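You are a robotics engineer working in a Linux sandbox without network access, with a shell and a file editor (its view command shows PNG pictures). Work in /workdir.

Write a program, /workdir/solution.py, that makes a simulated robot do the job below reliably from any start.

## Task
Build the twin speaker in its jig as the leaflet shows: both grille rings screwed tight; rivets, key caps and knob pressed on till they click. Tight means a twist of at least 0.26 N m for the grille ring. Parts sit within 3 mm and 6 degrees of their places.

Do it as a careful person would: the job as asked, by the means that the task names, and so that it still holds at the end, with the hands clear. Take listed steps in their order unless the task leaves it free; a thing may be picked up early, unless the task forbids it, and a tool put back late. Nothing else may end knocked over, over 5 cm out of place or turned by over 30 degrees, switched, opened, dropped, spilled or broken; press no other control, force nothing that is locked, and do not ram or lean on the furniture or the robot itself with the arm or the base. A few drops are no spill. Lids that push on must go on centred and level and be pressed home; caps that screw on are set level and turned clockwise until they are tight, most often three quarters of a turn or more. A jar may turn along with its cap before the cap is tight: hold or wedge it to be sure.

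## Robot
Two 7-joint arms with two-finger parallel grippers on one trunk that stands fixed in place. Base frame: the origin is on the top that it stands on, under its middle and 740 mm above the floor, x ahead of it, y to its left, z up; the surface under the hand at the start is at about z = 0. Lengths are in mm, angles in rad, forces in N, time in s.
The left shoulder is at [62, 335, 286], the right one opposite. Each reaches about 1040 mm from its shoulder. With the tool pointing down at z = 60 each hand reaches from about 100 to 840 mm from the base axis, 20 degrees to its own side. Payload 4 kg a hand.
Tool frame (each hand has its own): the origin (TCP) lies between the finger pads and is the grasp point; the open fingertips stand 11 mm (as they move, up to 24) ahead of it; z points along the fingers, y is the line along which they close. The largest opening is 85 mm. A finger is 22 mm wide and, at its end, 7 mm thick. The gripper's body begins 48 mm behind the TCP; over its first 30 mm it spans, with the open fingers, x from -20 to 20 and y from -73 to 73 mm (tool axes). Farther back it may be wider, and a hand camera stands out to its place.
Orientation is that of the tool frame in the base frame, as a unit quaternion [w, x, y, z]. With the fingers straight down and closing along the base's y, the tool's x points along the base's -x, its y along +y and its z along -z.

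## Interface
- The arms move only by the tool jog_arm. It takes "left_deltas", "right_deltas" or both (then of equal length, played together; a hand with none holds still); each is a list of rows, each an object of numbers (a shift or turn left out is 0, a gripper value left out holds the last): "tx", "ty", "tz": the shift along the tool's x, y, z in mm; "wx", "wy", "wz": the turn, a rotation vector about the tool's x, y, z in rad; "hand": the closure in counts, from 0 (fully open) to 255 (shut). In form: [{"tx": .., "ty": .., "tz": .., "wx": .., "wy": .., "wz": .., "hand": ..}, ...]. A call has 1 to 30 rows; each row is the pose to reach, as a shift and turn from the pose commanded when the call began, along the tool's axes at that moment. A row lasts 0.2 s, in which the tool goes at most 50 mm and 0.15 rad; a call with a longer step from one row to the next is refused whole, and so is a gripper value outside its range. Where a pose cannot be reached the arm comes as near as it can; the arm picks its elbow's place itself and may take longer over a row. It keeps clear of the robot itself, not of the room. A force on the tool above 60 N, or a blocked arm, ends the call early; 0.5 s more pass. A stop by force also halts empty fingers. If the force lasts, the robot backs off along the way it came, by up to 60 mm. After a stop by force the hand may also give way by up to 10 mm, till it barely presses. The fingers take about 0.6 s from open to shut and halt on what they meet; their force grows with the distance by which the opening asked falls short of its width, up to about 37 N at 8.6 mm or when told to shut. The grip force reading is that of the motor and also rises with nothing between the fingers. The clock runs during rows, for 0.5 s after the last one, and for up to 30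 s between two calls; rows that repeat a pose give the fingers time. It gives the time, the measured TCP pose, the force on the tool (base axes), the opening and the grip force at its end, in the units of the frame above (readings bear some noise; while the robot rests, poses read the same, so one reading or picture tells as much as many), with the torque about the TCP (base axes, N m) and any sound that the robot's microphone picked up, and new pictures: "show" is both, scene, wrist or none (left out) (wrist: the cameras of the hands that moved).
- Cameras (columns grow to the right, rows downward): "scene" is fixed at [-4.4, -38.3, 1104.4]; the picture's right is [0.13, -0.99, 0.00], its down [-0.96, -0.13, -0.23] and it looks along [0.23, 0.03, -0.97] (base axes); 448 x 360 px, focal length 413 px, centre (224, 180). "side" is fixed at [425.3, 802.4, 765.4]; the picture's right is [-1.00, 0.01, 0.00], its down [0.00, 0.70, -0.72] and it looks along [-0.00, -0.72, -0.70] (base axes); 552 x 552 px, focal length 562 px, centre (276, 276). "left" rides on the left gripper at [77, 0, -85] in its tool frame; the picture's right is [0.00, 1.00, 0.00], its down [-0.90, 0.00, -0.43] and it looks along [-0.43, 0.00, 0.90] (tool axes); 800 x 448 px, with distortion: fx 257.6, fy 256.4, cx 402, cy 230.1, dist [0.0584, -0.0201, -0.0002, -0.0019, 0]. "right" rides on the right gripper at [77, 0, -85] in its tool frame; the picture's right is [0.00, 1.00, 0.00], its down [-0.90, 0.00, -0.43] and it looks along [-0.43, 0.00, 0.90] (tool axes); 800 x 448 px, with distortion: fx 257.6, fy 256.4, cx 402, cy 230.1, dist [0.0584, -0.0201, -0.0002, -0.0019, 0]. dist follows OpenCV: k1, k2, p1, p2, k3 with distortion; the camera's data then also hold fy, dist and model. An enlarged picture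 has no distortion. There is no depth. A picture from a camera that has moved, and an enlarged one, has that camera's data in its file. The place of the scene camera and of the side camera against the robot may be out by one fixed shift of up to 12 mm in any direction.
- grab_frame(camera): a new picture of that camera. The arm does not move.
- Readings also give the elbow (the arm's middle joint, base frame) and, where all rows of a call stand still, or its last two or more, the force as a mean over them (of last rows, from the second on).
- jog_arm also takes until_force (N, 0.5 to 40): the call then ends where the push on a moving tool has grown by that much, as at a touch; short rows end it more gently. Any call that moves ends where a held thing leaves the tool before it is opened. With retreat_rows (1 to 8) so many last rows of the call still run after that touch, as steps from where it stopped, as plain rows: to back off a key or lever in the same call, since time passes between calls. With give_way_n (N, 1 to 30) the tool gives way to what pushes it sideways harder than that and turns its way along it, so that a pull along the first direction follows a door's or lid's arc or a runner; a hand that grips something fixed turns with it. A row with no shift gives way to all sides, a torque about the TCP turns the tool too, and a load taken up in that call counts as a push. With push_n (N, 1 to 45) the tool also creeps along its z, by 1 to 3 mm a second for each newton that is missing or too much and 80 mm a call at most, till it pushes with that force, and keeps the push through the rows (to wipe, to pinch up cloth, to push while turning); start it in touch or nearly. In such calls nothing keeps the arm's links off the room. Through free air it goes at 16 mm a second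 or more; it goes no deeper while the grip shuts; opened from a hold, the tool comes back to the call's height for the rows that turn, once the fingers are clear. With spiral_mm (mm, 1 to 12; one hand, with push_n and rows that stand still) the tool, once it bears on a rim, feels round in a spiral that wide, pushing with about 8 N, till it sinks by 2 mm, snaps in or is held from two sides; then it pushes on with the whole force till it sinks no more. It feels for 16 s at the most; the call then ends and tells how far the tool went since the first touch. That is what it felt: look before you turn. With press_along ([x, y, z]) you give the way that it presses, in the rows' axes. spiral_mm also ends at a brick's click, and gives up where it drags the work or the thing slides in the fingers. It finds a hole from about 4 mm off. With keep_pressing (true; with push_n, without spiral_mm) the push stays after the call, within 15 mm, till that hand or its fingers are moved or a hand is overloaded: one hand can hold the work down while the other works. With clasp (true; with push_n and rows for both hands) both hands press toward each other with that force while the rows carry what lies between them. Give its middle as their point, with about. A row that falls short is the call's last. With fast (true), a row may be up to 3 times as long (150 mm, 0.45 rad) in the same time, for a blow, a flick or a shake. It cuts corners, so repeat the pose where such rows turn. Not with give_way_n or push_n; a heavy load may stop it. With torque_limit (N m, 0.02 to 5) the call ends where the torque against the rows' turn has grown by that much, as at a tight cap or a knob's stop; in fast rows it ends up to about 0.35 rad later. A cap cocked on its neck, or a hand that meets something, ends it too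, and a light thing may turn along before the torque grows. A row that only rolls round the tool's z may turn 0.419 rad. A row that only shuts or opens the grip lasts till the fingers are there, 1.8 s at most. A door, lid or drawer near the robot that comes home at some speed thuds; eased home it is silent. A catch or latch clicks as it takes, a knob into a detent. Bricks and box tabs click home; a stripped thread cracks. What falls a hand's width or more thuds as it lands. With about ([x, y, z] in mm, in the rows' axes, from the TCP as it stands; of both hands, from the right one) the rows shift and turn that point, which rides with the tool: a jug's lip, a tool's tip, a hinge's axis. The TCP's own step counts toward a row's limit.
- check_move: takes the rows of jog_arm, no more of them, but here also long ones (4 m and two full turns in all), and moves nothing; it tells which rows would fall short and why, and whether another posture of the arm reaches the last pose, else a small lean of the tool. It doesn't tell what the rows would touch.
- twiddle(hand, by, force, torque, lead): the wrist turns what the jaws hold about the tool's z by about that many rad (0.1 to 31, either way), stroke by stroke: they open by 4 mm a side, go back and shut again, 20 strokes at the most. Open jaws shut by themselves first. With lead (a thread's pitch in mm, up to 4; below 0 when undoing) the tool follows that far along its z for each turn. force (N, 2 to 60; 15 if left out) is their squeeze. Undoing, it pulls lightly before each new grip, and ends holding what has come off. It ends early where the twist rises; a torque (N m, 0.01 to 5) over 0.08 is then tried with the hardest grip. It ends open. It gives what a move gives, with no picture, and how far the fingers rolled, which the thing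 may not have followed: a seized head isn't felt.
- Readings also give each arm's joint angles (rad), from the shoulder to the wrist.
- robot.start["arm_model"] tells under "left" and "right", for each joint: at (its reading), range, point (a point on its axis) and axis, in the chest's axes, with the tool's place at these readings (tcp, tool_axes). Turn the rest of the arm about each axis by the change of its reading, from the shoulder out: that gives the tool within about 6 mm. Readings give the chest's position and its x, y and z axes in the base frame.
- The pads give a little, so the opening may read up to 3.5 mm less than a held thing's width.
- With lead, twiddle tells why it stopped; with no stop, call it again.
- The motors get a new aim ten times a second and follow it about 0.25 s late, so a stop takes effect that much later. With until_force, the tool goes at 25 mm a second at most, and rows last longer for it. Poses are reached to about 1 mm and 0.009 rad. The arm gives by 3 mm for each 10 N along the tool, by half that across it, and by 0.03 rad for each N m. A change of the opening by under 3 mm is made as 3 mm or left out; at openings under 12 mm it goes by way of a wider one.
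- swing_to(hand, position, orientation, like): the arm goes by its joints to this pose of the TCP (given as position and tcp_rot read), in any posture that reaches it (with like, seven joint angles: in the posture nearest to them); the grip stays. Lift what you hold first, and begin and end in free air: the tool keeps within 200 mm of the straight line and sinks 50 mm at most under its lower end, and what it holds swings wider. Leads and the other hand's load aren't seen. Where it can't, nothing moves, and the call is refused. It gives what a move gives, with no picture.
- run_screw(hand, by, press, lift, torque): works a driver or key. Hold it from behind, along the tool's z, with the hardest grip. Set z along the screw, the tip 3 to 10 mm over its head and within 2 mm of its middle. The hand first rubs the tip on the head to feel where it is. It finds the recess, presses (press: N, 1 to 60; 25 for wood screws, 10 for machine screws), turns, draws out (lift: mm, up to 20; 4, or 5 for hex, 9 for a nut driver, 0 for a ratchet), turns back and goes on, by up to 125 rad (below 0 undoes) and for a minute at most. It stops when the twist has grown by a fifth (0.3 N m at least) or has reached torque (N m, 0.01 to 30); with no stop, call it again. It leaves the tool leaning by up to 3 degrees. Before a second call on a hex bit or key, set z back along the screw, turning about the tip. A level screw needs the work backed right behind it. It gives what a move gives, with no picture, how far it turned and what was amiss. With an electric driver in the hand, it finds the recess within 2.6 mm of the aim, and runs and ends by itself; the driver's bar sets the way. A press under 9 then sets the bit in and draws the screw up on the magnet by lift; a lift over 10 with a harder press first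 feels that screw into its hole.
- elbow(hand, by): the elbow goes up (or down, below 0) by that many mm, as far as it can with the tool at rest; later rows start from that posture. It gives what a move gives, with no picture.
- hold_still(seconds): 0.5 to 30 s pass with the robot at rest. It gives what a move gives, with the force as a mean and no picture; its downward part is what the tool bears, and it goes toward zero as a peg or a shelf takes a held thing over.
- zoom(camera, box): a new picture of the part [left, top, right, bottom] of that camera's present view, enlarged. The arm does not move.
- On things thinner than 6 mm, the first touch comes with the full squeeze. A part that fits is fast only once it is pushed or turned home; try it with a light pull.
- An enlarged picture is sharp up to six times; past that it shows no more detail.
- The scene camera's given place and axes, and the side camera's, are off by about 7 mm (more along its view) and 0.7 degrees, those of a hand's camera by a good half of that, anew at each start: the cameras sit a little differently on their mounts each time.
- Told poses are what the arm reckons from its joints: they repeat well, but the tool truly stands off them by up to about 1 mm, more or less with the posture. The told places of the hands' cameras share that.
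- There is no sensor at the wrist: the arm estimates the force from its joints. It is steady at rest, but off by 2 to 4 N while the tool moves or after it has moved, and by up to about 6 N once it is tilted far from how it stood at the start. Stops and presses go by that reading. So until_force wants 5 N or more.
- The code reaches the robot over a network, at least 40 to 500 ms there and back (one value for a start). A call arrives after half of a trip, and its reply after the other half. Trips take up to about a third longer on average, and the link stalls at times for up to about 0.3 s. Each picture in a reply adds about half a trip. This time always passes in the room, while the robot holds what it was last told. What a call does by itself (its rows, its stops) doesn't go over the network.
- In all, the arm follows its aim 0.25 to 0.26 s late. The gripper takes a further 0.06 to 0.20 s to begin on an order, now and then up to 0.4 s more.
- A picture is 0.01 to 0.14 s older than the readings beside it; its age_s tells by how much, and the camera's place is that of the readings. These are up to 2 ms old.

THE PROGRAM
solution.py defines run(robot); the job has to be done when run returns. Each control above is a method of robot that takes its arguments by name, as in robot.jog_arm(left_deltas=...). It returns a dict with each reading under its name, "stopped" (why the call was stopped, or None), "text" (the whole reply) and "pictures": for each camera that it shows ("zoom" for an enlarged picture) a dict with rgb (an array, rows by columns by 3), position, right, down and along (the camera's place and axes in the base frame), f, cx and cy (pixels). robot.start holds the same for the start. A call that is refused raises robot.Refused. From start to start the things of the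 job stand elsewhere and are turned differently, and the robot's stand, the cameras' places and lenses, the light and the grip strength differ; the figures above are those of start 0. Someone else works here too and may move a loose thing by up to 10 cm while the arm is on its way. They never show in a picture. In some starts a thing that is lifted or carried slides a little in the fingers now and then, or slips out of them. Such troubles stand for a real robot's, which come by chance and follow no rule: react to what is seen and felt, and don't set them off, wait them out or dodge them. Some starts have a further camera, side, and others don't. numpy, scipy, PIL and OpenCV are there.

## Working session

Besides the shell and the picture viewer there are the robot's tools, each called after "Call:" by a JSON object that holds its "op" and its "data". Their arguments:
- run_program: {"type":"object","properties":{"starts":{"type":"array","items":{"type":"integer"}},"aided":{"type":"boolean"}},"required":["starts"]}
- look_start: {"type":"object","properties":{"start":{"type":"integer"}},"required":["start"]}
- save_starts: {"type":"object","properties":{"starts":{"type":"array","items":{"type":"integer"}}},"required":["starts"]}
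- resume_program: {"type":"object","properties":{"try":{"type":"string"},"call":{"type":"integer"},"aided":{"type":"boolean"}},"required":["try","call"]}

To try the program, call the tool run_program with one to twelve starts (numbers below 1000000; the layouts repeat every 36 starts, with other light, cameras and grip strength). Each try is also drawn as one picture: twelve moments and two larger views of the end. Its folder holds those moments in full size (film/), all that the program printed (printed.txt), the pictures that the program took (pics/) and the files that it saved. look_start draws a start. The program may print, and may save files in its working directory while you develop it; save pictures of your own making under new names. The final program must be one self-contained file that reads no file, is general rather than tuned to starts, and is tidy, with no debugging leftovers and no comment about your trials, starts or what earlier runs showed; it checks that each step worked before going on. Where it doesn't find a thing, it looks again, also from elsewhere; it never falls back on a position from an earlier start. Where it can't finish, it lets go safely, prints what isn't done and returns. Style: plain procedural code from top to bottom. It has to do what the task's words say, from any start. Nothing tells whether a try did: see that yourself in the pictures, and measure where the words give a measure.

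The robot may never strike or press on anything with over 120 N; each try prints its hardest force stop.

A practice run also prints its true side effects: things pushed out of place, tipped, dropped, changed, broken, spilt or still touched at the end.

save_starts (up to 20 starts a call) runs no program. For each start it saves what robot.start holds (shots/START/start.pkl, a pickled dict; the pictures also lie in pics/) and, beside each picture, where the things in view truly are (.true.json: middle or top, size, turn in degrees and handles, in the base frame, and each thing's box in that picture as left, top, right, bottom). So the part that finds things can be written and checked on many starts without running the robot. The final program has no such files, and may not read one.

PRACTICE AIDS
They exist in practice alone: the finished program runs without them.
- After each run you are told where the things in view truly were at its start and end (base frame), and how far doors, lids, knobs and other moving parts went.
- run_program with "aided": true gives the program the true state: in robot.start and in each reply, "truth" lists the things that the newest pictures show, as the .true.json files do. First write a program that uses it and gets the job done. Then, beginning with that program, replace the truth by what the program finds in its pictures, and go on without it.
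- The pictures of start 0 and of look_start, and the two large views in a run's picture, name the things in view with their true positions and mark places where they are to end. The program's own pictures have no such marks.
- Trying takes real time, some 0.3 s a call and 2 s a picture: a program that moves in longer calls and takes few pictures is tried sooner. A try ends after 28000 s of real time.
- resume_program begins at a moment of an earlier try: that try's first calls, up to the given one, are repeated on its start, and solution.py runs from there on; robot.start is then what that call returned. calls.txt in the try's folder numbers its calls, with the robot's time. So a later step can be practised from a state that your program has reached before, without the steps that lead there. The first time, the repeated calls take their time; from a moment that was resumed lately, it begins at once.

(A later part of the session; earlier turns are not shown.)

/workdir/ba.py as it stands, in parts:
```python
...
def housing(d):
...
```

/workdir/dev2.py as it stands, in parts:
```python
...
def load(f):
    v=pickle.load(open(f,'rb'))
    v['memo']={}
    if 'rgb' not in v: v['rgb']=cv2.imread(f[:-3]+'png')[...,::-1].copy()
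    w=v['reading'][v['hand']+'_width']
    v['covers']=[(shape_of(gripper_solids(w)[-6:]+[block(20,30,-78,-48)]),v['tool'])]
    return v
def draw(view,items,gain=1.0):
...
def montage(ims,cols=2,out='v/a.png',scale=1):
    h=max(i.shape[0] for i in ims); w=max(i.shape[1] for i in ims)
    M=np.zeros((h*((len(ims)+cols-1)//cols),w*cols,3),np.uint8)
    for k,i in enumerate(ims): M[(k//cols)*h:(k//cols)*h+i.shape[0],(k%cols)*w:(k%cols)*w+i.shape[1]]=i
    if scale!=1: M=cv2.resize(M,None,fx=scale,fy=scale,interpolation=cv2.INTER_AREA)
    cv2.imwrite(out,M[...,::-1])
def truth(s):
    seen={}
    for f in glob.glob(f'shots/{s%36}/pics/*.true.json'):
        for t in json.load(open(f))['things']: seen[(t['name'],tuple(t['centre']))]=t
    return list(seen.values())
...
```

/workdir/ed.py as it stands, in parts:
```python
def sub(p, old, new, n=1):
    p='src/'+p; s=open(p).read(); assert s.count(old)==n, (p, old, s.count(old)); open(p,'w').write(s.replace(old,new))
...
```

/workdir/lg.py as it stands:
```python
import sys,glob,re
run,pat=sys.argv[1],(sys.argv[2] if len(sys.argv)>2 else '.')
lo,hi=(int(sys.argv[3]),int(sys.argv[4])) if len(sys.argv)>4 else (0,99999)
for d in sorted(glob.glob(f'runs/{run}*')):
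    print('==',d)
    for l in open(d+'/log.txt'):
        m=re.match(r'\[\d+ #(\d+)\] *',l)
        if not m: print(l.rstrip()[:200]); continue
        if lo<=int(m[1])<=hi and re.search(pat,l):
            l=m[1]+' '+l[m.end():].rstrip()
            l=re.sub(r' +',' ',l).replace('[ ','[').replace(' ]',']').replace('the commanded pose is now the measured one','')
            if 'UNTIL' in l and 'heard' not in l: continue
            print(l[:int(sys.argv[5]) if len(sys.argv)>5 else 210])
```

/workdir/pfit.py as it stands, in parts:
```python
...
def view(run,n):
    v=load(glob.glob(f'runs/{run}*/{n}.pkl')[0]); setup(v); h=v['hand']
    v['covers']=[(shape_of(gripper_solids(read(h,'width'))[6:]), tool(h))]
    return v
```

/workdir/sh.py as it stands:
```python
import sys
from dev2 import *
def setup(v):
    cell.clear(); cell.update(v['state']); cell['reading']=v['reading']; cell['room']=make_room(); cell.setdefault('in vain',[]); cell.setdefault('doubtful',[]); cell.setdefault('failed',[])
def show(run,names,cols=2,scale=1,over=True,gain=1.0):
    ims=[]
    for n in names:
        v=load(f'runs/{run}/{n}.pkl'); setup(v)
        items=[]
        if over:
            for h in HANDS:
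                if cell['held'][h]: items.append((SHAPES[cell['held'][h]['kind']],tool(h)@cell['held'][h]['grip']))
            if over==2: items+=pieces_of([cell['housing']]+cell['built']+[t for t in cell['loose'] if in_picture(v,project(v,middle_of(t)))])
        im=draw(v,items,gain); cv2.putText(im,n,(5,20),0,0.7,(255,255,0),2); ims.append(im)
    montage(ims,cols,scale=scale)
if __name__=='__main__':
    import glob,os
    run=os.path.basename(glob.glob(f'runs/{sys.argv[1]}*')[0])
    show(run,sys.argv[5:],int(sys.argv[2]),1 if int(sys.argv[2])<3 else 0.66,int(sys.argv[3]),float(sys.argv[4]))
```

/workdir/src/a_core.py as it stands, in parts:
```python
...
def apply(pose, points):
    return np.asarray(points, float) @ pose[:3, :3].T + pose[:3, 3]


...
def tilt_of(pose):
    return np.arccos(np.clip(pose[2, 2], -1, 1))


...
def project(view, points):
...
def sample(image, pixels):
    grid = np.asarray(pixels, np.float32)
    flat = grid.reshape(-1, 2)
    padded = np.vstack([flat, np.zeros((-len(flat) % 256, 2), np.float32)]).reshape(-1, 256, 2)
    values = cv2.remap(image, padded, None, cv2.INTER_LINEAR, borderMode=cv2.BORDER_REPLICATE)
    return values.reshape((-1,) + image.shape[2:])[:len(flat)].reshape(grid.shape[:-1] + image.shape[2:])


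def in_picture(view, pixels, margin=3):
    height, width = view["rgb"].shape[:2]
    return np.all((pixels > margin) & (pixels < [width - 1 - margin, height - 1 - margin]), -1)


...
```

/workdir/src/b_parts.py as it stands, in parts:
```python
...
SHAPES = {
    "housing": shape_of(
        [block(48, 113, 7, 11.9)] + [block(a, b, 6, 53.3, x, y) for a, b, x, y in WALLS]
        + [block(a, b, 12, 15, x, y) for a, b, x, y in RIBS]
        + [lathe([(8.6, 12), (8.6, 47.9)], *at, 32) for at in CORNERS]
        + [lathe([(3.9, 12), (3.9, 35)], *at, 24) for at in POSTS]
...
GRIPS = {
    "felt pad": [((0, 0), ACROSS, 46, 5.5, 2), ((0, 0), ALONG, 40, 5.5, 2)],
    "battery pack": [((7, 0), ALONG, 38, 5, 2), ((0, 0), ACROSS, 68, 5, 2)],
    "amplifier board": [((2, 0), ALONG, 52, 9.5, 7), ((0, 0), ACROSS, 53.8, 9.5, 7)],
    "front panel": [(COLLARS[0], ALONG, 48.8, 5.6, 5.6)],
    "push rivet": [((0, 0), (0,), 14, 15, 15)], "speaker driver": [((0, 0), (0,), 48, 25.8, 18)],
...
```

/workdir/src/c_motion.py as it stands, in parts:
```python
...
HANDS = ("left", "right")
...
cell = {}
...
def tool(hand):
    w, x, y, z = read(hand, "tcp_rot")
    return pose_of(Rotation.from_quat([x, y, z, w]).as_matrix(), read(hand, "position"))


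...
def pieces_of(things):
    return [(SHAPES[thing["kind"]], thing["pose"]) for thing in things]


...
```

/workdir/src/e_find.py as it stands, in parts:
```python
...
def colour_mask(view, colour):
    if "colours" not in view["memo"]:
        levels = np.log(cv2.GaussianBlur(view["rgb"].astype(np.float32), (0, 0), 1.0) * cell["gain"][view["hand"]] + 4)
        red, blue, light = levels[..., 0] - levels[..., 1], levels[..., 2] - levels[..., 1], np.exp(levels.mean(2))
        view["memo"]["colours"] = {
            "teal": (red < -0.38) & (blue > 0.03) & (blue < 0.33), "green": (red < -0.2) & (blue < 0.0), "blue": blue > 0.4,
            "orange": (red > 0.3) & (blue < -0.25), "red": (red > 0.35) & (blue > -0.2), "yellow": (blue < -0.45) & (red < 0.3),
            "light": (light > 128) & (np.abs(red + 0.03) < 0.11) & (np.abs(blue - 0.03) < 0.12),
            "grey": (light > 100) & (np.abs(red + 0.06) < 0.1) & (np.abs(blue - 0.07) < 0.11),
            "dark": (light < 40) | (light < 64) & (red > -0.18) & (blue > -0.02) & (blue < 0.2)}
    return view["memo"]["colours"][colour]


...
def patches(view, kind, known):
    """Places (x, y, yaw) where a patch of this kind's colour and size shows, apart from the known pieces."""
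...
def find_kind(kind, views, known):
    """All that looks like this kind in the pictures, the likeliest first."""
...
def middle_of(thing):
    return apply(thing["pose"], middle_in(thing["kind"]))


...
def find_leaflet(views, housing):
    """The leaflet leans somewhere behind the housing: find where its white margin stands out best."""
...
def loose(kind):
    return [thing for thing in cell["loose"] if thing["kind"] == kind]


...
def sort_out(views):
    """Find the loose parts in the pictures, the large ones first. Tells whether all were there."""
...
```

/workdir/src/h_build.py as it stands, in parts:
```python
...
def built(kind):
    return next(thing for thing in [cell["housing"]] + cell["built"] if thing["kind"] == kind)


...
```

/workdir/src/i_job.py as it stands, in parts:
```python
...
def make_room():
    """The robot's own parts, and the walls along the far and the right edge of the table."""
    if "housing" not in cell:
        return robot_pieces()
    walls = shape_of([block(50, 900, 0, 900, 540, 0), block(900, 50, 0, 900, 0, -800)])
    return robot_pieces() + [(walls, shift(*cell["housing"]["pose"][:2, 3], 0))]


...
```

View /workdir/v/a.png

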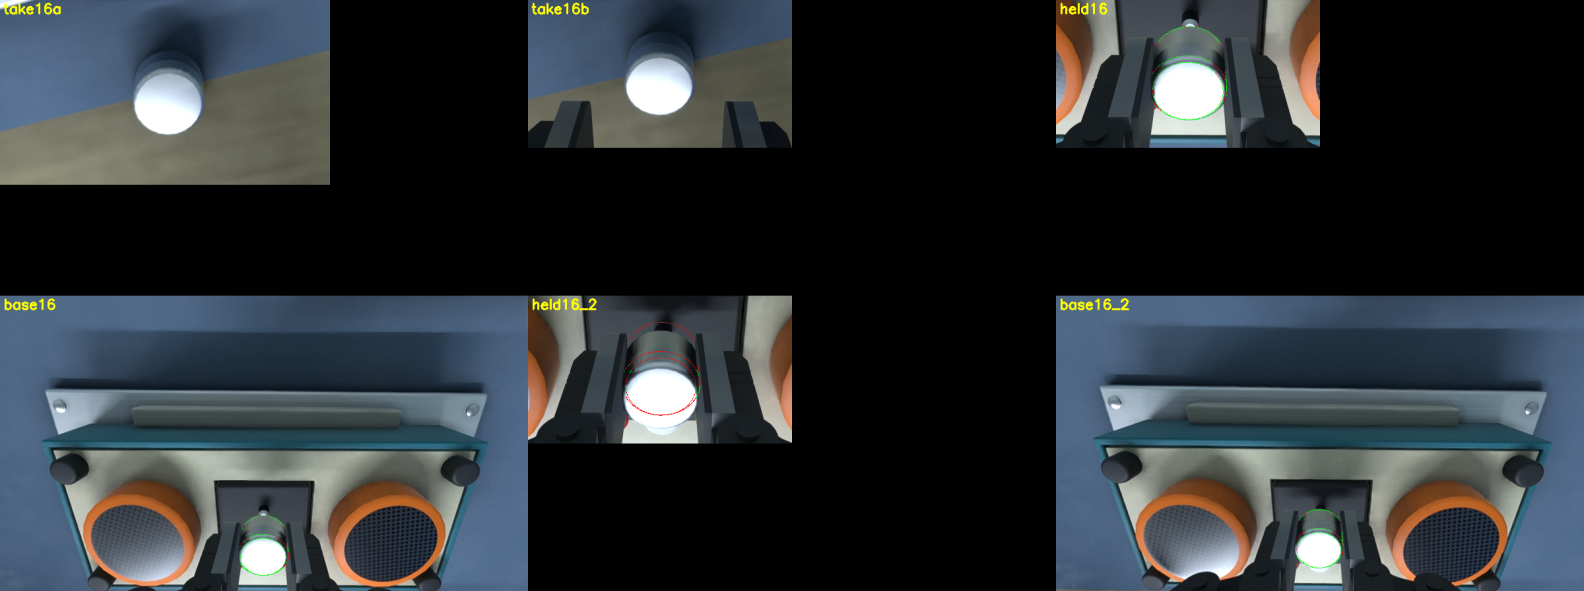

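```bash
cd /workdir && for r in runs/026_start13 runs/022_start39 runs/022_start76; do echo $r; grep -B4 -A60 "place knob" $r/log.txt | grep -E "held|touch|heard|locate|SEAT|look|place" | cut -c1-130 | sed 's/^\[[0-9]* #[0-9]*\]//; s/  */ /g' | head -24; done; grep -h "locate amp" runs/026*/log.txt | awk '{print $6}' | tr '\n' ' '
```

```text
runs/026_start13
 look1 knob 0.56 [-0.58 -0.54 0. ] 0.0
 look2 knob 0.86 [ 0.44 -0.37 0.39] [ 455.92 -161.26 0.39]
 place knob right 9.4
 held 0.9 [0.39 0.17 0.42] [0. 0. 0.]
 locate amplifier board 0.75 [0.04 0.73 0.16] 0.4 [260.63 -58.59 35.5 ]
 touch knob (0, 0) [-0.17 0.18 -7.15] [ 1.73 3. -2.2 ]
 held 0.92 [0.09 0.16 0.75] [0. 0. 0.]
 locate amplifier board 0.71 [0.03 0.2 0.06] 0.3 [260.66 -58.38 35.56]
 touch knob (0, 0) [ 0.29 -0.51 -6.8 ] [1.73 3. 0.05]
 held 0.91 [ 1.51 0.15 -1.62] [0. 0. 0.]
 locate amplifier board 0.72 [-0.03 0.35 0.09] 0.3 [260.63 -58.03 35.65]
 touch knob (-1.1, 0) [ 0.15 -0.39 -7.76] [-0.26 2.99 8.34]
 held 0.91 [0.36 0.17 0.44] [-0. 0. -0.]
 locate amplifier board 0.74 [ 0.02 -0.74 -0. ] -0.2 [260.66 -58.77 35.65]
 touch knob (1.1, 0) [-0.81 -0.39 -6.91] [1.73 3. 2.1 ]
 held 0.9 [0.33 0.16 0.46] [0. 0. 0.]
 locate amplifier board 0.78 [0.03 0.51 0.11] 0.4 [260.69 -58.26 35.76]
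 touch knob (0, 1.1) [-0.25 0.81 -5.78] [1.73 3. 2.46]
 held 0.91 [0.33 0.16 0.47] [0. 0. 0.]
 locate amplifier board 0.71 [ 0.05 -0.08 0.03] 0.1 [260.74 -58.34 35.79]
 touch knob (0, -1.1) [-0.09 0.24 -6.87] [-2.26 -3. -5.42]
 held 0.9 [ 1.52 0.14 -1.64] [0. 0. 0.]
 locate amplifier board 0.72 [0.05 0.27 0.1 ] 0.2 [260.79 -58.06 35.89]
 touch knob (-2.2, 0) [-0. 0.08 -7.75] [ 3.74 -5. 4.8 ]
runs/022_start39
 look2 knob 0.7 [-0.06 -0.01 1.64] [399.56 65.11 15.96]
 held 0.81 [ 1.22 0.22 -1.45] [0. 0. 0.]
 place knob right 6.9
 held 0.78 [ 0.6 0.33 -2.63] [0. 0. 0.]
 locate amplifier board 0.88 [ 0.08 -0.27 0.01] 0.0 [260.21 -10.72 35.54]
 touch knob (0, 0) [ 0.13 -0.24 -9.67] [-2.83 1.8 -2.38]
 held 0.78 [ 0.69 0.32 -2.74] [0. 0. 0.]
 locate amplifier board 0.51 [-0.03 -0.69 0.1 ] -0.1 [260.19 -11.41 35.64]
 touch knob (0, 0) [ 0.46 -0.35 -9.7 ] [ 3.19 -4.18 1.61]
 held 0.78 [ 0.66 0.32 -2.71] [0. 0. 0.]
 locate amplifier board 0.51 [-0.03 -0.49 0.07] 0.1 [260.19 -11.21 35.61]
 touch knob (-1.1, 0) [ 0.65 -0.35 -9.39] [ 5.19 -4.17 1.61]
 held 0.76 [ 0.21 0.44 -2.16] [0. 0. 0.]
 locate amplifier board 0.46 [ 0.03 -0.7 0.07] 0.0 [260.25 -11.43 35.61]
 touch knob (1.1, 0) [-0.02 -0.81 -9.33] [3.15 7.82 3.63]
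 held 0.83 [ 0.6 0.33 -2.64] [0. 0. 0.]
 locate amplifier board 0.51 [ 0.03 -0.29 0.04] 0.2 [260.25 -11.02 35.58]
 touch knob (0, 1.1) [-0.18 -0.34 -9.27] [-2.81 -4.19 -6.39]
 held 0.78 [ 0.42 0.4 -2.43] [-0. -0. -0.]
 locate amplifier board 0.43 [-0. -0.33 0.06] -0.1 [260.21 -11.06 35.6 ]
 touch knob (0, -1.1) [ 0.26 -0.47 -9.42] [-2.81 -2.2 1.61]
 held 0.76 [ 0.54 0.38 -2.57] [-0. -0. -0.]
 locate amplifier board 0.59 [ 0. -0.4 0.07] 0.0 [260.22 -11.12 35.61]
 touch knob (-2.2, 0) [ 0.39 -0.2 -9.39] [ 7.18 -0.17 1.66]
runs/022_start76
 look2 knob 0.78 [-0.36 0.02 0.15] [ 422.1 -224.17 16.14]
 held 0.8 [ 1.08 0.33 -1.47] [0. 0. 0.]
 place knob left 6.6
 held 0.66 [ 0.16 0.3 -2.3 ] [0. 0. 0.]
 locate amplifier board 0.56 [-0. -0.32 -0.01] -0.0 [310.65 40.52 36.19]
 touch knob (0, 0) [ 0.08 0.24 -8.58] [ 2.11 -1.33 1.1 ]
 held 0.67 [ 0.21 0.27 -2.36] [0. 0. 0.]
 locate amplifier board 0.72 [ 0.04 -0.07 0.01] 0.0 [310.68 40.45 36.2 ]
 touch knob (0, 0) [ 0.26 0.24 -8.69] [ 2.11 -1.33 1.12]
 held 0.68 [ 0.38 0.23 -2.55] [-0. 0. 0.]
 locate amplifier board 0.61 [ 0.05 0.13 -0.03] 0.2 [310.73 40.58 36.18]
 touch knob (-1.1, 0) [-0.53 0.32 -8.67] [-9.91 2.63 1.32]
 held 0.69 [ 0.36 0.19 -2.55] [0. 0. 0.]
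 locate amplifier board 0.69 [ 0.1 0.02 -0.1 ] 0.2 [310.83 40.6 36.07]
 touch knob (1.1, 0) [ 0.47 -0.47 -8.68] [ 2.11 -1.33 -8.46]
 held 0.72 [ 1.42 0.17 -3.35] [0. 0. 0.]
 locate amplifier board 0.88 [-0. -0.2 0.06] 0.0 [310.83 40.4 36.13]
 touch knob (0, 1.1) [ 0.3 0.9 -8.63] [ 2.11 -1.33 -0.46]
 held 0.74 [ 1.32 0.1 -3.53] [0. 0. 0.]
 locate amplifier board 0.68 [0.03 0.02 0.02] 0.1 [310.86 40.42 36.15]
 touch knob (0, -1.1) [ 0.61 -0.24 -9.13] [ 2.11 -1.33 -0.33]
 held 0.71 [ 1.37 0.1 -3.6 ] [0. 0. 0.]
 locate amplifier board 0.54 [-0.02 -0.74 0.11] -0.3 [310.84 39.68 36.25]
 touch knob (-2.2, 0) [-0.28 0.33 -8.75] [-1.93 6.65 9.67]
0.79 0.74 0.48 0.88 0.92 0.83 0.87 0.78 0.62 0.83 0.97 0.75 0.71 0.72 0.74 0.78 0.71 0.72 0.67 0.86 0.87 0.66 0.62 0.77 0.9 0.84 0.91 0.88 0.74 0.94 0.94 0.78 0.0 0.75 0.72 0.49 0.84 0.94 0.47 0.61 0.47 0.53 0.53 0.69 0.55 0.63 0.3 
```

```bash
cd /workdir && grep -A140 "place knob" runs/026_start13/log.txt | grep -E "held|touch|heard|locate|SEAT|look|place|PLAN|set down" | cut -c1-130 | sed 's/^\[[0-9]* #[0-9]*\]//; s/  */ /g' | tail -n +22 | head -20; cat > t31.py <<'E'
import sys
from sh import *
run=sys.argv[1]; ims=[]
for n in sys.argv[2:]:
    v=load(f'runs/{run}/{n}.pkl'); setup(v)
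    items=[(SHAPES[cell['held'][h]['kind']],tool(h)@cell['held'][h]['grip']) for h in HANDS if cell['held'][h]]+pieces_of([built('amplifier board')])
    c=project(v,apply(built('amplifier board')['pose'],[12,0,28]))
    for it in ([],items):
        im=draw(v,it,1.6)
        x,y=int(c[0]),int(c[1]); im=cv2.copyMakeBorder(im,100,100,100,100,0)[y+100-50:y+100+90,x+100-70:x+100+70]
        im=cv2.resize(im,None,fx=2.8,fy=2.8,interpolation=cv2.INTER_CUBIC); cv2.putText(im,n,(5,20),0,0.7,(255,255,0),2); ims.append(im)
montage(ims,4,scale=1)
E
python3 t31.py 026_start13 base16 base16_2 base16_5 base16_9
```

```text
 touch knob (-2.2, 0) [-0. 0.08 -7.75] [ 3.74 -5. 4.8 ]
 held 0.9 [ 1.57 0.14 -1.69] [0. 0. 0.]
 locate amplifier board 0.67 [ 0.07 -0.23 0.1 ] 0.1 [260.86 -58.3 35.99]
 touch knob (2.2, 0) [ 0.55 0.35 -7.61] [-6.27 2.99 -3.08]
 held 0.9 [ 0.71 0.2 -0.27] [0. 0. 0.]
 set down [400. 16.7 0. ] [ 0.14 0.22 -0.11]
 PLAN knob ('left', 11.8, array([-0., 0., -1.]), 33.9, [])
 look1 knob 0.69 [0.24 0.18 0. ] 0.0
 look2 knob 0.78 [-0.51 -0.34 0.23] [400.21 16.62 0.23]
 place knob left 9.0
 held 0.75 [ 1.07 -0.03 -1.73] [0. 0. 0.]
 locate amplifier board 0.86 [-0.01 -0.01 0.15] 0.2 [260.85 -58.31 36.15]
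 touch knob (0, 0) [-0.04 -0.13 -0.8 ] [ 1.69 -1.53 -4.15]
 >> jog_arm ['heard: snap'] {'heard': 'snap'}
 SEAT knob 0.82 0.86 [-0.48 -0.42 0.55] [-0.64 -0.97 0. ]
```

View /workdir/v/a.png

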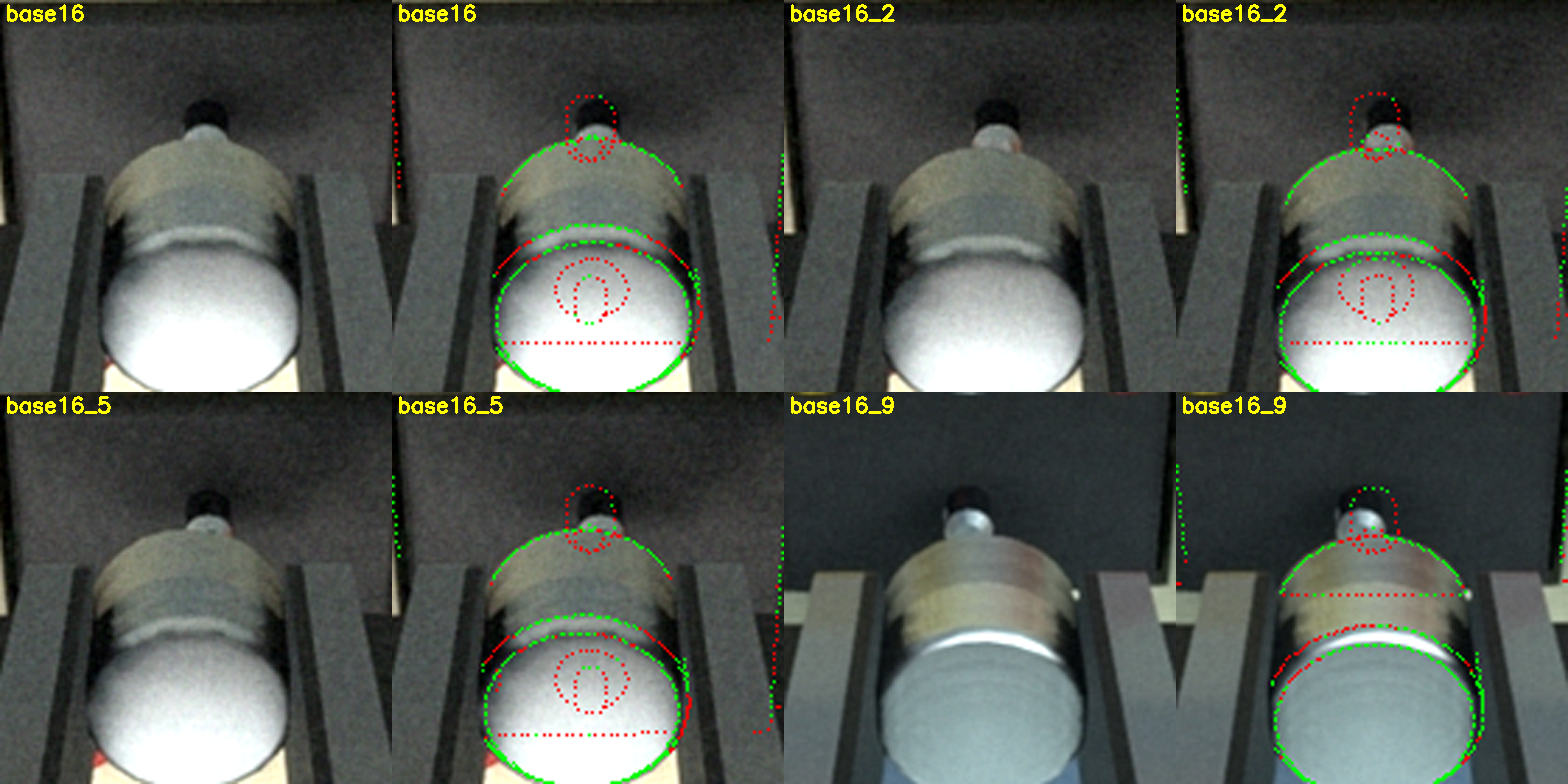

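```bash
cd /workdir && python3 lg.py 026_start16 '^(?!.*(REFUSED|calib))' 283 400 260 2>/dev/null | head -20; python3 lg.py 026_start16 '^(?!.*(REFUSED|calib))' 611 640 150 2>/dev/null | grep -v locate| head -30; python3 lg.py 026_start16 'survey|strays|look|find' 655 820 900 | sed "s/('[a-z ]*\(panel\|rack\|board\|ring\|pad\|pack\)[^)]*),//g" | cut -c1-330
```

```text
== runs/026_start16
283 held 1.0 [-0.44 0.05 0.34] [2.25 2.83 -0.25]
287 right [398.8, 74.1, 124.0] F [-0.9, -0.2, 2.5] T [-0.19, 0.26, 0.23] w 13.7 25.0
293 place push rivet right 14.8
294 >> jog_arm ['right hand out of reach, approached as far as the arm can: row 9 (row 9: joint 7 at its end (1 is at the shoulder); short by 24.0 mm and 0.017 rad)']
316 >> jog_arm ['right hand out of reach, approached as far as the arm can: row 1 (row 1: joint 5, 7 at its end (1 is at the shoulder); short by 5.0 mm and 0.07 rad)']
318 >> jog_arm ['right hand out of reach, approached as far as the arm can: row 1 (row 1: joint 5, 7 at its end (1 is at the shoulder); short by 7.0 mm and 0.105 rad)']
320 >> jog_arm ['right hand out of reach, approached as far as the arm can: row 1 (row 1: joint 5, 7 at its end (1 is at the shoulder); short by 9.0 mm and 0.122 rad)']
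322 >> jog_arm ['right hand out of reach, approached as far as the arm can: row 1 (row 1: joint 5, 7 at its end (1 is at the shoulder); short by 10.0 mm and 0.122 rad)']
324 >> jog_arm ['right hand out of reach, approached as far as the arm can: row 1 (row 1: joint 5, 7 at its end (1 is at the shoulder); short by 9.0 mm and 0.122 rad)']
326 >> jog_arm ['right hand out of reach, approached as far as the arm can: row 1 (row 1: joint 5, 7 at its end (1 is at the shoulder); short by 10.0 mm and 0.122 rad)']
328 >> jog_arm ['right hand out of reach, approached as far as the arm can: row 1 (row 1: joint 5, 7 at its end (1 is at the shoulder); short by 10.0 mm and 0.122 rad)']
330 >> jog_arm ['right hand out of reach, approached as far as the arm can: row 1 (row 1: joint 5, 7 at its end (1 is at the shoulder); short by 10.0 mm and 0.122 rad)']
332 >> jog_arm ['right hand out of reach, approached as far as the arm can: row 1 (row 1: joint 5, 7 at its end (1 is at the shoulder); short by 10.0 mm and 0.122 rad)']
334 >> jog_arm ['right hand out of reach, approached as far as the arm can: row 1 (row 1: joint 5, 7 at its end (1 is at the shoulder); short by 11.0 mm and 0.14 rad)']
336 >> jog_arm ['right hand out of reach, approached as far as the arm can: row 1 (row 1: joint 5, 7 at its end (1 is at the shoulder); short by 11.0 mm and 0.14 rad)']
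338 >> jog_arm ['right hand out of reach, approached as far as the arm can: row 1 (row 1: joint 5, 7 at its end (1 is at the shoulder); short by 11.0 mm and 0.14 rad)']
340 >> jog_arm ['right hand out of reach, approached as far as the arm can: row 1 (row 1: joint 5, 7 at its end (1 is at the shoulder); short by 12.0 mm and 0.14 rad)']
342 >> jog_arm ['right hand out of reach, approached as far as the arm can: row 1 (row 1: joint 5, 7 at its end (1 is at the shoulder); short by 12.0 mm and 0.14 rad)']
344 >> jog_arm ['right hand out of reach, approached as far as the arm can: row 1 (row 1: joint 5, 7 at its end (1 is at the shoulder); short by 12.0 mm and 0.122 rad)']
== runs/026_start16
611 held 0.99 [0.57 -0.12 0.05] [-2.78 4.12 -6.04]
614 touch grille ring (0, 0) [-0.06 -0.41 -12.11] [-0.12 0.83 1.02]
614 right [259.3, 23.2, 98.7] F [-1.3, -0.7, -0.5] T [0.17, -0.25, 0.18] w 57.6 24.6
616 held 0.99 [0.58 -0.13 0.03] [-2.62 6. -7.47]
619 touch grille ring (0, 0) [-0.98 0.03 -12.09] [-2.78 2.73 -3.98]
619 right [260.3, 22.4, 98.6] F [-1.1, -0.6, -0.2] T [0.13, -0.08, 0.25] w 57.6 24.7
621 held 0.99 [0.58 -0.13 0.02] [-2.61 6.17 -6.97]
624 touch grille ring (-1.1, 0) [-0.28 -0.55 -12.06] [-4.13 1.5 2.33]
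624 right [260.2, 22.0, 98.6] F [-1.6, -0.1, 0.5] T [0.09, -0.19, 0.12] w 57.6 25.2
626 held 0.99 [0.58 -0.13 0.02] [-2.75 6.78 -6.49]
629 touch grille ring (1.1, 0) [-0.39 0.19 -8.9] [-2.86 -2.13 -2.81]
629 right [261.2, 24.2, 95.7] F [-1.3, -0.8, -1.4] T [0.06, -0.1, 0.2] w 57.6 24.3
631 held 0.99 [0.37 -0.13 -0.24] [1.23 -149.16 -1.63]
634 touch grille ring (0, 1.1) [0.28 -1.01 0.43] [-2.82 -2.35 2.15]
634 right [261.1, 21.2, 86.3] F [-0.9, -0.4, -0.7] T [0.2, 0.08, 0.16] w 57.6 23.9
637 SEAT grille ring 0.99 0.38 [0.03 0.07 -0.31] [0.8 -1.74 -0.]
639 >> twiddle ['fingers rolled: 9.372', 'strokes: 5', 'stopped: the twist at the wrist rose to the torque asked for'] {'fingers rolled': 9.372, 'stro
639 right [259.5, 24.2, 82.6] F [-1.1, 0.4, -1.7] T [0.03, -0.07, 0.25] w 72.0 0.1
== runs/026_start16
662 find again white key cap [485.97 -150.93 25.] 130
671 strays [([528.0, -125.0, 8.0], 1.6, 0.43), ([546.0, -60.0, 51.0], 1.57, 0.49), ([529.0, -94.0, 6.0], 1.38, 0.45), ([566.0, -64.0, 76.0], 1.58, 0.5), ([525.0, -49.0, 14.0], 1.54, 0.4), ([530.0, -129.0, 20.0], 1.74, 0.63)]
683 strays [([528.0, -131.0, 13.0], 1.62, 0.23), ([530.0, -122.0, 28.0], 2.0, 0.28), ([531.0, -128.0, 17.0], 1.6, 0.34), ([532.0, -123.0, 17.0], 1.55, 0.23), ([538.0, -129.0, 29.0], 1.17, 0.24), ([532.0, -128.0, 19.0], 1.48, 0.3)]
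697 strays [([566.0, -61.0, 77.0], 1.65, 0.35), ([563.0, -66.0, 82.0], 1.45, 0.36), ([569.0, -59.0, 90.0], 1.51, 0.29), ([567.0, -64.0, 73.0], 1.38, 0.35)]
710 strays [([553.0, -59.0, 50.0], 1.69, 0.3), ([554.0, -60.0, 52.0], 0.33, 0.39), ([545.0, -59.0, 37.0], 1.94, 0.38), ([546.0, -60.0, 52.0], 1.42, 0.31)]
729 survey [ ('yellow key cap', [475.0, -6.0, 6.0], 0.85), ('knob', [152.0, 28.0, 9.0], 0.84)]
755 survey [ ('yellow key cap', [476.0, -6.0, 6.0], 1.0), ('knob', [153.0, 28.0, 9.0], 0.84), ('white key cap', [537.0, 271.0, 6.0], 0.49)]
755 find again white key cap [536.64 271.24 25.] 30
768 strays [([537.0, 270.0, 4.0], 1.49, 0.51), ([562.0, 258.0, 55.0], 1.35, 0.53), ([544.0, 261.0, 18.0], 1.56, 0.4), ([552.0, 259.0, 36.0], 1.39, 0.42), ([543.0, 246.0, 14.0], 1.4, 0.44), ([544.0, 260.0, 18.0], 1.52, 0.36)]
780 strays [([563.0, 255.0, 54.0], 1.51, 0.5), ([554.0, 261.0, 38.0], 0.66, 0.45), ([565.0, 259.0, 62.0], 0.52, 0.38), ([562.0, 258.0, 54.0], 1.36, 0.45)]
792 strays [([541.0, 261.0, 12.0], 1.58, 0.4), ([546.0, 271.0, 23.0], 0.52, 0.46), ([539.0, 271.0, 10.0], 0.52, 0.44), ([541.0, 260.0, 29.0], 1.44, 0.39), ([535.0, 260.0, 18.0], 1.58, 0.3), ([535.0, 261.0, 26.0], 1.57, 0.26), ([538.0, 270.0, 5.0], 1.56, 0.43)]
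804 strays [([542.0, 247.0, 16.0], 1.41, 0.39), ([545.0, 245.0, 24.0], 1.13, 0.33), ([537.0, 252.0, 6.0], 1.43, 0.4), ([543.0, 247.0, 17.0], 1.04, 0.43), ([537.0, 244.0, 5.0], 1.42, 0.36), ([543.0, 255.0, 18.0], 1.42, 0.34), ([543.0, 246.0, 16.0], 1.26, 0.42)]
804 find again white key cap [429.49 5.73 25.] 125
811 strays [([349.0, 44.0, 6.0], 0.01, 0.68), ([528.0, -4.0, 12.0], 1.33, 0.42), ([527.0, -38.0, 13.0], 1.36, 0.45), ([528.0, -19.0, 15.0], 1.56, 0.46), ([528.0, -42.0, 12.0], 1.35, 0.44), ([528.0, -25.0, 15.0], 1.56, 0.45)]
817 strays [([348.0, 44.0, 7.0], 0.0, 0.68), ([348.0, 44.0, 7.0], 0.0, 0.68)]
```

```bash
cd /workdir && cat dev2.py | head -40; grep -E "^(29[3-9]|30[0-3]) " runs/026_start16/calls.txt | cut -c1-260
```

```text
import pickle,glob,sys,time,json
for f in sorted(glob.glob('src/*.py')): exec(compile(open(f).read(),f,'exec'))
np.set_printoptions(precision=2,suppress=True,linewidth=170)
def load(f):
    v=pickle.load(open(f,'rb'))
    v['memo']={}
    if 'rgb' not in v: v['rgb']=cv2.imread(f[:-3]+'png')[...,::-1].copy()
    w=v['reading'][v['hand']+'_width']
    v['covers']=[(shape_of(gripper_solids(w)[-6:]+[block(20,30,-78,-48)]),v['tool'])]
    return v
def draw(view,items,gain=1.0):
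    im=np.clip(view['rgb']*float(gain),0,255).astype(np.uint8).copy()
    for shape,pose in items:
        P,N,_=edge_points(shape,pose,view,900)
        if len(P)==0: continue
        uv=project(view,apply(pose,P)); gap,cl=nearest_edges(view,uv,N,2)
        for (u,v),g,c in zip(uv,gap,cl):
            im[int(round(v)),int(round(u))]=(0,255,0) if abs(g)<2 and c>.15 else (255,0,0)
    return im
def montage(ims,cols=2,out='v/a.png',scale=1):
    h=max(i.shape[0] for i in ims); w=max(i.shape[1] for i in ims)
    M=np.zeros((h*((len(ims)+cols-1)//cols),w*cols,3),np.uint8)
    for k,i in enumerate(ims): M[(k//cols)*h:(k//cols)*h+i.shape[0],(k%cols)*w:(k%cols)*w+i.shape[1]]=i
    if scale!=1: M=cv2.resize(M,None,fx=scale,fy=scale,interpolation=cv2.INTER_AREA)
    cv2.imwrite(out,M[...,::-1])
def truth(s):
    seen={}
    for f in glob.glob(f'shots/{s%36}/pics/*.true.json'):
        for t in json.load(open(f))['things']: seen[(t['name'],tuple(t['centre']))]=t
    return list(seen.values())
def log(*a): print(*a)
def survey_views(s,run='012'):
    m,H=pickle.load(open(f'cal{s}.pkl','rb'))
    vs=[load(f) for f in sorted(glob.glob(f'runs/{run}_start{s}/s_*.pkl'))]
    for v in vs: v['pose']=v['tool']@m[v['hand']]
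    return vs,H
YAWFIX={'battery pack':90,'felt pad':90,'amplifier board':90,'front panel':-90}
def truepose(t): return flat_pose(t['centre'][0],t['centre'][1],0,np.radians(t['yaw']+YAWFIX.get(t['name'],0)))
class FakeRobot: pass
def offline(s):
293 723.8 s swing_to
294 730.7 s jog_arm
295 734.1 s jog_arm
296 735.6 s jog_arm
297 737.0 s jog_arm
298 738.5 s jog_arm
299 740.0 s jog_arm
300 741.4 s jog_arm
301 742.9 s jog_arm
302 744.4 s jog_arm
303 745.9 s jog_arm
```

```bash
cd /workdir && cat > t32.py <<'E'
import sys
from sh import *
run=sys.argv[1]; P=np.array(eval(sys.argv[2]),float); pre=sys.argv[3]; colour=sys.argv[4]; ims=[]
for f in sorted(glob.glob(f'runs/{run}/{pre}*.pkl')):
    if 'seat' in f: continue
    v=load(f); setup(v); c=project(v,P)
    if not in_picture(v,c): continue
    x,y=int(c[0]),int(c[1])
    for im in (v['rgb'],np.repeat(colour_mask(v,colour)[...,None].astype(np.uint8)*255,3,2)):
        im=cv2.copyMakeBorder(im,100,100,100,100,0)[y+100-40:y+100+40,x+100-40:x+100+40]
        im=cv2.resize(im,None,fx=2.4,fy=2.4,interpolation=cv2.INTER_CUBIC); cv2.putText(im,os.path.basename(f)[:-4],(5,20),0,0.6,(255,255,0),2); ims.append(im)
montage(ims[:32],8,scale=1)
E
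sed -i 's/^import sys$/import sys,os/' t32.py; python3 t32.py 026_start16 348,44,11 s light
```

```text
(no output)
```

View /workdir/v/a.png

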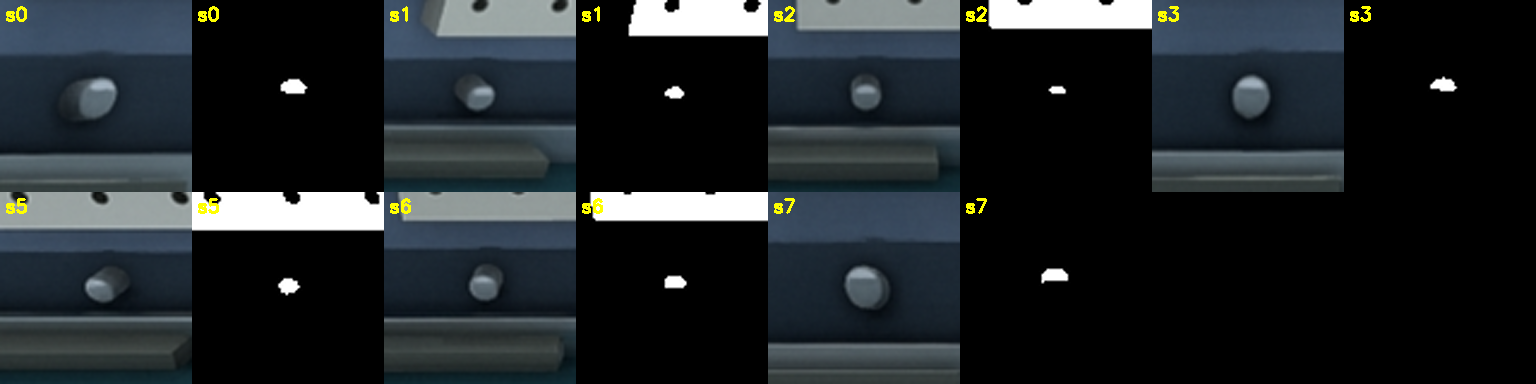

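```bash
cd /workdir && cat ed.py && ls -d runs/0*/s0.pkl | wc -l && cat > t33.py <<'E'
import sys,os
from sh import *
def log(*a): pass
import dev2; dev2.log=log
from multiprocessing import Pool
def one(d):
    vs=[load(f) for f in sorted(glob.glob(d+'/s[0-9]*.pkl'),key=lambda f:int(f.split('/s')[-1][:-4])) if '_' not in os.path.basename(f)]
    setup(vs[0]); cell.setdefault('in vain',[]); housing=cell['housing']; x,y=housing['pose'][:2,3]
    cell["table"], cell["room"] = [(0, y - 660), (x + 460, y + 660)], make_room()
    cell['fixed']=[housing,{"kind": "jig", "pose": housing["pose"]},find_leaflet([v for v in vs if v["pose"][0, 3] > 500], housing["pose"])]
    sort_out(vs); s=int(d.split('start')[1]); out=[]
    T=[t for t in truth(s) if t['name'] in GRIPS]
    for t in T:
        c=[u for u in loose(t['name']) if np.linalg.norm(middle_of(u)[:2]-t['centre'][:2])<8]
        if not c: out.append('MISS '+t['name']+str(t['centre']))
        elif c[0]['score']<0.7: out.append(f"low {t['name']} {c[0]['score']:.2f}")
    k=loose('knob'); out.append('knob '+(f"{k[0]['score']:.2f} {middle_of(k[0])[:2].round()}" if k else 'MISS'))
    return os.path.basename(d)+' '+'; '.join(out)
if __name__=='__main__':
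    ds=[os.path.dirname(f) for p in sys.argv[1:] for f in sorted(glob.glob(f'runs/{p}*/s0.pkl'))]
    with Pool(2) as p:
        for r in p.imap(one,ds): print(r,flush=True)
E
time OMP_NUM_THREADS=1 python3 t33.py 026 022 024
```

```text
def sub(p, old, new, n=1):
    p='src/'+p; s=open(p).read(); assert s.count(old)==n, (p, old, s.count(old)); open(p,'w').write(s.replace(old,new))
def between(p, a, b, new):
    p='src/'+p; s=open(p).read(); i=s.index(a); j=s.index(b,i) if b else len(s); open(p,'w').write(s[:i]+new+s[j:])
26
026_start11 low push rivet 0.69; low white key cap 0.63; knob 0.92 [ 469. -350.]
026_start12 low push rivet 0.53; low push rivet 0.61; low push rivet 0.51; knob 0.93 [ 667. -346.]
026_start13 knob 0.87 [ 456. -160.]
026_start14 low felt pad 0.63; low push rivet 0.64; low push rivet 0.61; knob 0.89 [ 277. -441.]
026_start15 knob 0.78 [ 218. -142.]
026_start16 MISS push rivet[117.0, 66.0, 12.0]; MISS white key cap[348.0, 44.0, 6.0]; knob 0.83 [153.  28.]
022_start39 low push rivet 0.67; low push rivet 0.66; knob 0.92 [ 266. -414.]
022_start51 low push rivet 0.63; low push rivet 0.65; knob 0.87 [ 219. -143.]
022_start53 low push rivet 0.48; low push rivet 0.64; low white key cap 0.68; knob 0.90 [ 475. -308.]
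022_start54 low push rivet 0.66; knob 0.93 [ 452. -340.]
022_start58 low battery pack 0.69; low push rivet 0.60; knob 0.89 [ 407. -290.]
022_start65 low battery pack 0.64; low push rivet 0.69; low push rivet 0.62; low push rivet 0.65; knob 0.96 [ 306. -327.]
022_start76 low push rivet 0.70; low push rivet 0.63; knob 0.87 [ 422. -224.]
022_start78 low push rivet 0.59; knob 0.94 [ 461. -120.]
024_start10 low push rivet 0.57; knob 0.89 [ 549. -289.]
024_start7 low push rivet 0.67; low push rivet 0.61; low white key cap 0.67; knob 0.87 [189. -28.]
024_start8 low push rivet 0.58; knob 0.93 [ 496. -372.]
024_start9 low white key cap 0.50; knob 0.89 [ 225. -213.]
real	0m37.973s
user	1m10.009s
sys	0m2.858s
```

```bash
cd /workdir && cp -r src src_old4 && python3 - <<'E'
from ed import *
sub('e_find.py','''        view["memo"]["colours"] = {''','''        size = int(30 * view["f"] / view["pose"][2, 3])
        shaded = (light > 65) & (light > 1.6 * cv2.morphologyEx(light, cv2.MORPH_OPEN, np.ones((size, size), np.uint8)))
        neutral = (np.abs(red + 0.06) < 0.1) & (np.abs(blue - 0.07) < 0.11)
        view["memo"]["colours"] = {''')
sub('e_find.py','''(np.abs(blue - 0.03) < 0.12),
            "grey": (light > 100) & (np.abs(red + 0.06) < 0.1) & (np.abs(blue - 0.07) < 0.11),''','''(np.abs(blue - 0.03) < 0.12) | shaded & neutral,
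            "grey": ((light > 100) | shaded) & neutral,''')
E
python3 - <<'E'
import sys; sys.argv=['x']
from sh import *
for n in ('s0','s3','s5','s7'):
    v=load(f'runs/026_start16/{n}.pkl'); setup(v); c=project(v,[348,44,12]); p=sample(cv2.GaussianBlur(v['rgb'].astype(np.float32),(0,0),1),c+np.array([[0,0],[0,2],[25,0]]))*cell['gain'][v['hand']]+4
    l=np.log(p); print(p.round(), l[:,0]-l[:,1], l[:,2]-l[:,1])
E
time OMP_NUM_THREADS=1 python3 t33.py 026 022 024 | sed 's/low push rivet 0.[0-9]*;//g'
```

```text
[[106. 121. 131.]
 [105. 120. 130.]
 [ 39.  53.  66.]] [-0.13 -0.13 -0.3 ] [0.08 0.08 0.22]
[[ 98. 112. 121.]
 [ 93. 106. 115.]
 [ 35.  47.  60.]] [-0.13 -0.14 -0.3 ] [0.08 0.08 0.23]
[[119. 133. 144.]
 [ 99. 111. 120.]
 [ 34.  46.  58.]] [-0.11 -0.12 -0.31] [0.08 0.08 0.22]
[[106. 121. 130.]
 [102. 117. 126.]
 [ 37.  50.  63.]] [-0.13 -0.13 -0.29] [0.07 0.08 0.24]
026_start11  low white key cap 0.63; knob 0.92 [ 469. -350.]
026_start12    knob 0.93 [ 667. -346.]
026_start13 knob 0.87 [ 456. -160.]
026_start14 low felt pad 0.63;   knob 0.89 [ 277. -441.]
026_start15 knob 0.78 [ 218. -142.]
026_start16 MISS push rivet[117.0, 66.0, 12.0]; knob 0.83 [153.  28.]
022_start39   knob 0.92 [ 266. -414.]
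022_start51   knob 0.87 [ 219. -143.]
022_start53   low white key cap 0.68; knob 0.90 [ 475. -308.]
022_start54  knob 0.93 [ 452. -340.]
022_start58 low battery pack 0.69;  knob 0.89 [ 407. -290.]
022_start65 low battery pack 0.64;    knob 0.96 [ 306. -327.]
022_start76   knob 0.87 [ 422. -224.]
022_start78  knob 0.94 [ 461. -120.]
024_start10  knob 0.89 [ 549. -289.]
024_start7   low white key cap 0.70; knob 0.87 [189. -28.]
024_start8  knob 0.93 [ 496. -372.]
024_start9 low white key cap 0.50; knob 0.89 [ 225. -213.]
real	0m45.326s
user	1m22.816s
sys	0m3.302s
```

```bash
cd /workdir && python3 - <<'E'
from ed import *
sub('e_find.py','''size = int(30 * view["f"] / view["pose"][2, 3])''','''size = int(30 * view["f"] / max(view["pose"][2, 3], 100))''')
E
python3 t32.py 026_start16 117,66,8 s dark; cp v/a.png v/b.png; python3 t32.py 026_start12 447,-176,8 s dark; python3 -c "
import cv2,numpy as np
a,b=cv2.imread('v/b.png'),cv2.imread('v/a.png'); cv2.imwrite('v/a.png',np.vstack([a,b]))"
```

```text
(no output)
```

View /workdir/v/a.png

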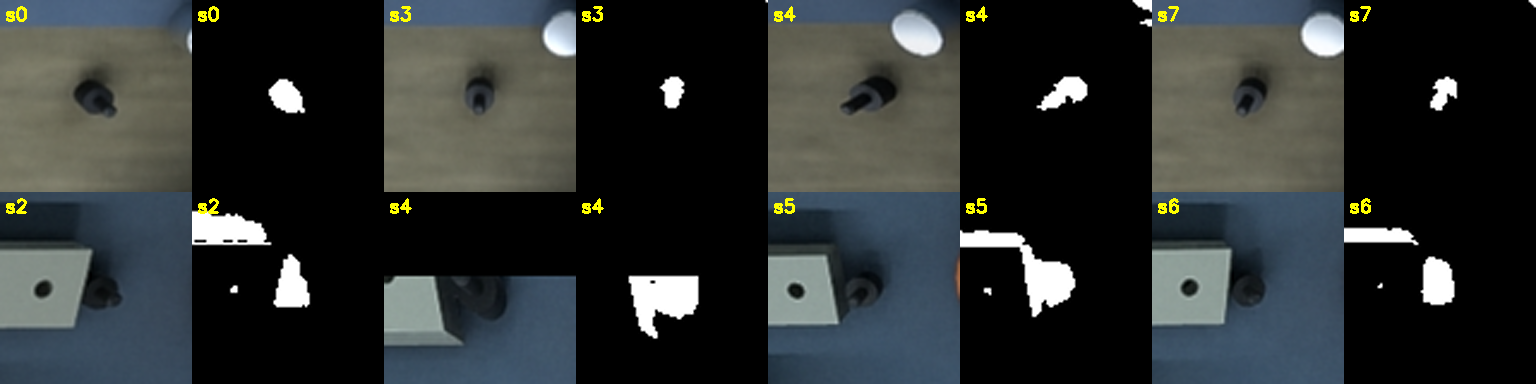

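```bash
cd /workdir && cat > t34.py <<'E'
import sys,os
from sh import *
d=glob.glob(f'runs/{sys.argv[1]}')[0]
vs=[load(f) for f in sorted(glob.glob(d+'/s[0-9]*.pkl'),key=lambda f:int(f.split('/s')[-1][:-4])) if '_' not in os.path.basename(f)]
setup(vs[0]); housing=cell['housing']; x,y=housing['pose'][:2,3]
cell["table"], cell["room"] = [(0, y - 660), (x + 460, y + 660)], make_room()
cell['fixed']=[housing,{"kind": "jig", "pose": housing["pose"]},find_leaflet([v for v in vs if v["pose"][0, 3] > 500], housing["pose"])]
import dev2; dev2.log=lambda *a:0
sort_out(vs)
known=cell['room']+pieces_of(cell['fixed']+[t for t in cell['loose'] if t['kind']!='push rivet'])
for t in find_kind('push rivet',vs,known)[:8]: print(middle_of(t).round(),round(t['score'],2),round(tilt_of(t['pose']),2))
for k,v in enumerate(vs): print(k,[np.round(p[:2]).tolist() for p in patches(v,'push rivet',known) if np.hypot(p[0]-117,p[1]-66)<40])
E
python3 t34.py 026_start16
```

```text
[ 366. -100.   12.] 0.79 3.14
[373. 182.  12.] 0.78 3.14
[ 446. -157.   12.] 0.75 3.14
[ 267. -155.   10.] 0.48 1.89
[118.  68.  12.] 0.44 3.14
[ 103. -350.   10.] 0.32 1.86
[420. -13.   7.] 0.29 1.54
[420. -37.   7.] 0.28 1.54
0 [[118.0, 68.0]]
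1 []
2 []
3 [[121.0, 66.0]]
4 [[122.0, 58.0]]
5 []
6 []
7 []
```

```bash
cd /workdir && sed -i "s/elif c\[0\]\['score'\]<0.7: out.append(f\"low {t\['name'\]} {c\[0\]\['score'\]:.2f}\")/elif t['name']=='push rivet': out.append(f\"{c[0]['score']:.2f}\")\n        elif c[0]['score']<0.7: out.append(f\"low {t['name']} {c[0]['score']:.2f}\")/" t33.py; OMP_NUM_THREADS=1 python3 t33.py 026 022 024 | sed 's/; knob.*//' > o1.txt; sed -i 's/(light < 40) | (light < 64)/(light < 40) | (light < 80)/' src/e_find.py;  OMP_NUM_THREADS=1 python3 t33.py 026 022 024 | sed 's/; knob.*//; s/^[^ ]* //' > o2.txt; paste -d'|' o1.txt o2.txt | sed 's/low [a-z ]* 0.[0-9]*;\?//g'
```

```text
026_start11 0.88; 0.69; 0.85; 0.72; |0.88; 0.69; 0.85; 0.85; 
026_start12 0.53; 0.81; 0.61; 0.51|0.53; 0.86; 0.64; 0.62
026_start13 knob 0.87 [ 456. -160.]|knob 0.87 [ 456. -160.]
026_start14  0.64; 0.86; 0.61; 0.77| 0.86; 0.85; MISS push rivet[211.0, -212.0, 12.0]; 0.79
026_start15 0.88; 0.87; 0.89; 0.80|0.88; 0.87; 0.89; 0.85
026_start16 0.78; 0.75; 0.79; MISS push rivet[117.0, 66.0, 12.0]|0.78; 0.82; 0.79; 0.48
022_start39 0.67; 0.76; 0.66; 0.79|0.81; 0.82; 0.79; 0.82
022_start51 0.63; 0.65; 0.77; 0.76|0.76; 0.78; 0.81; 0.83
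022_start53 0.48; 0.64; 0.75; 0.73; |0.60; 0.67; 0.75; 0.75; 
022_start54 0.77; 0.66; 0.70; 0.78|0.83; 0.61; 0.83; 0.81
022_start58  0.60; 0.77; 0.76; 0.77| 0.78; 0.77; 0.83; 0.77
022_start65  0.69; 0.62; 0.75; 0.65| 0.70; 0.70; 0.77; 0.65
022_start76 0.83; 0.70; 0.83; 0.63|0.85; 0.70; 0.83; 0.70
022_start78 0.59; 0.83; 0.77; 0.78|0.62; 0.83; 0.83; 0.87
024_start10 0.80; 0.57; 0.83; 0.84|0.89; 0.64; 0.84; 0.84
024_start7 0.67; 0.74; 0.80; 0.61; |0.66; 0.76; 0.77; 0.61; 
024_start8 0.71; 0.58; 0.77; 0.73|0.71; 0.68; 0.78; 0.76
024_start9 0.86; 0.88; 0.77; 0.78; |0.85; 0.93; 0.77; 0.89; 
```

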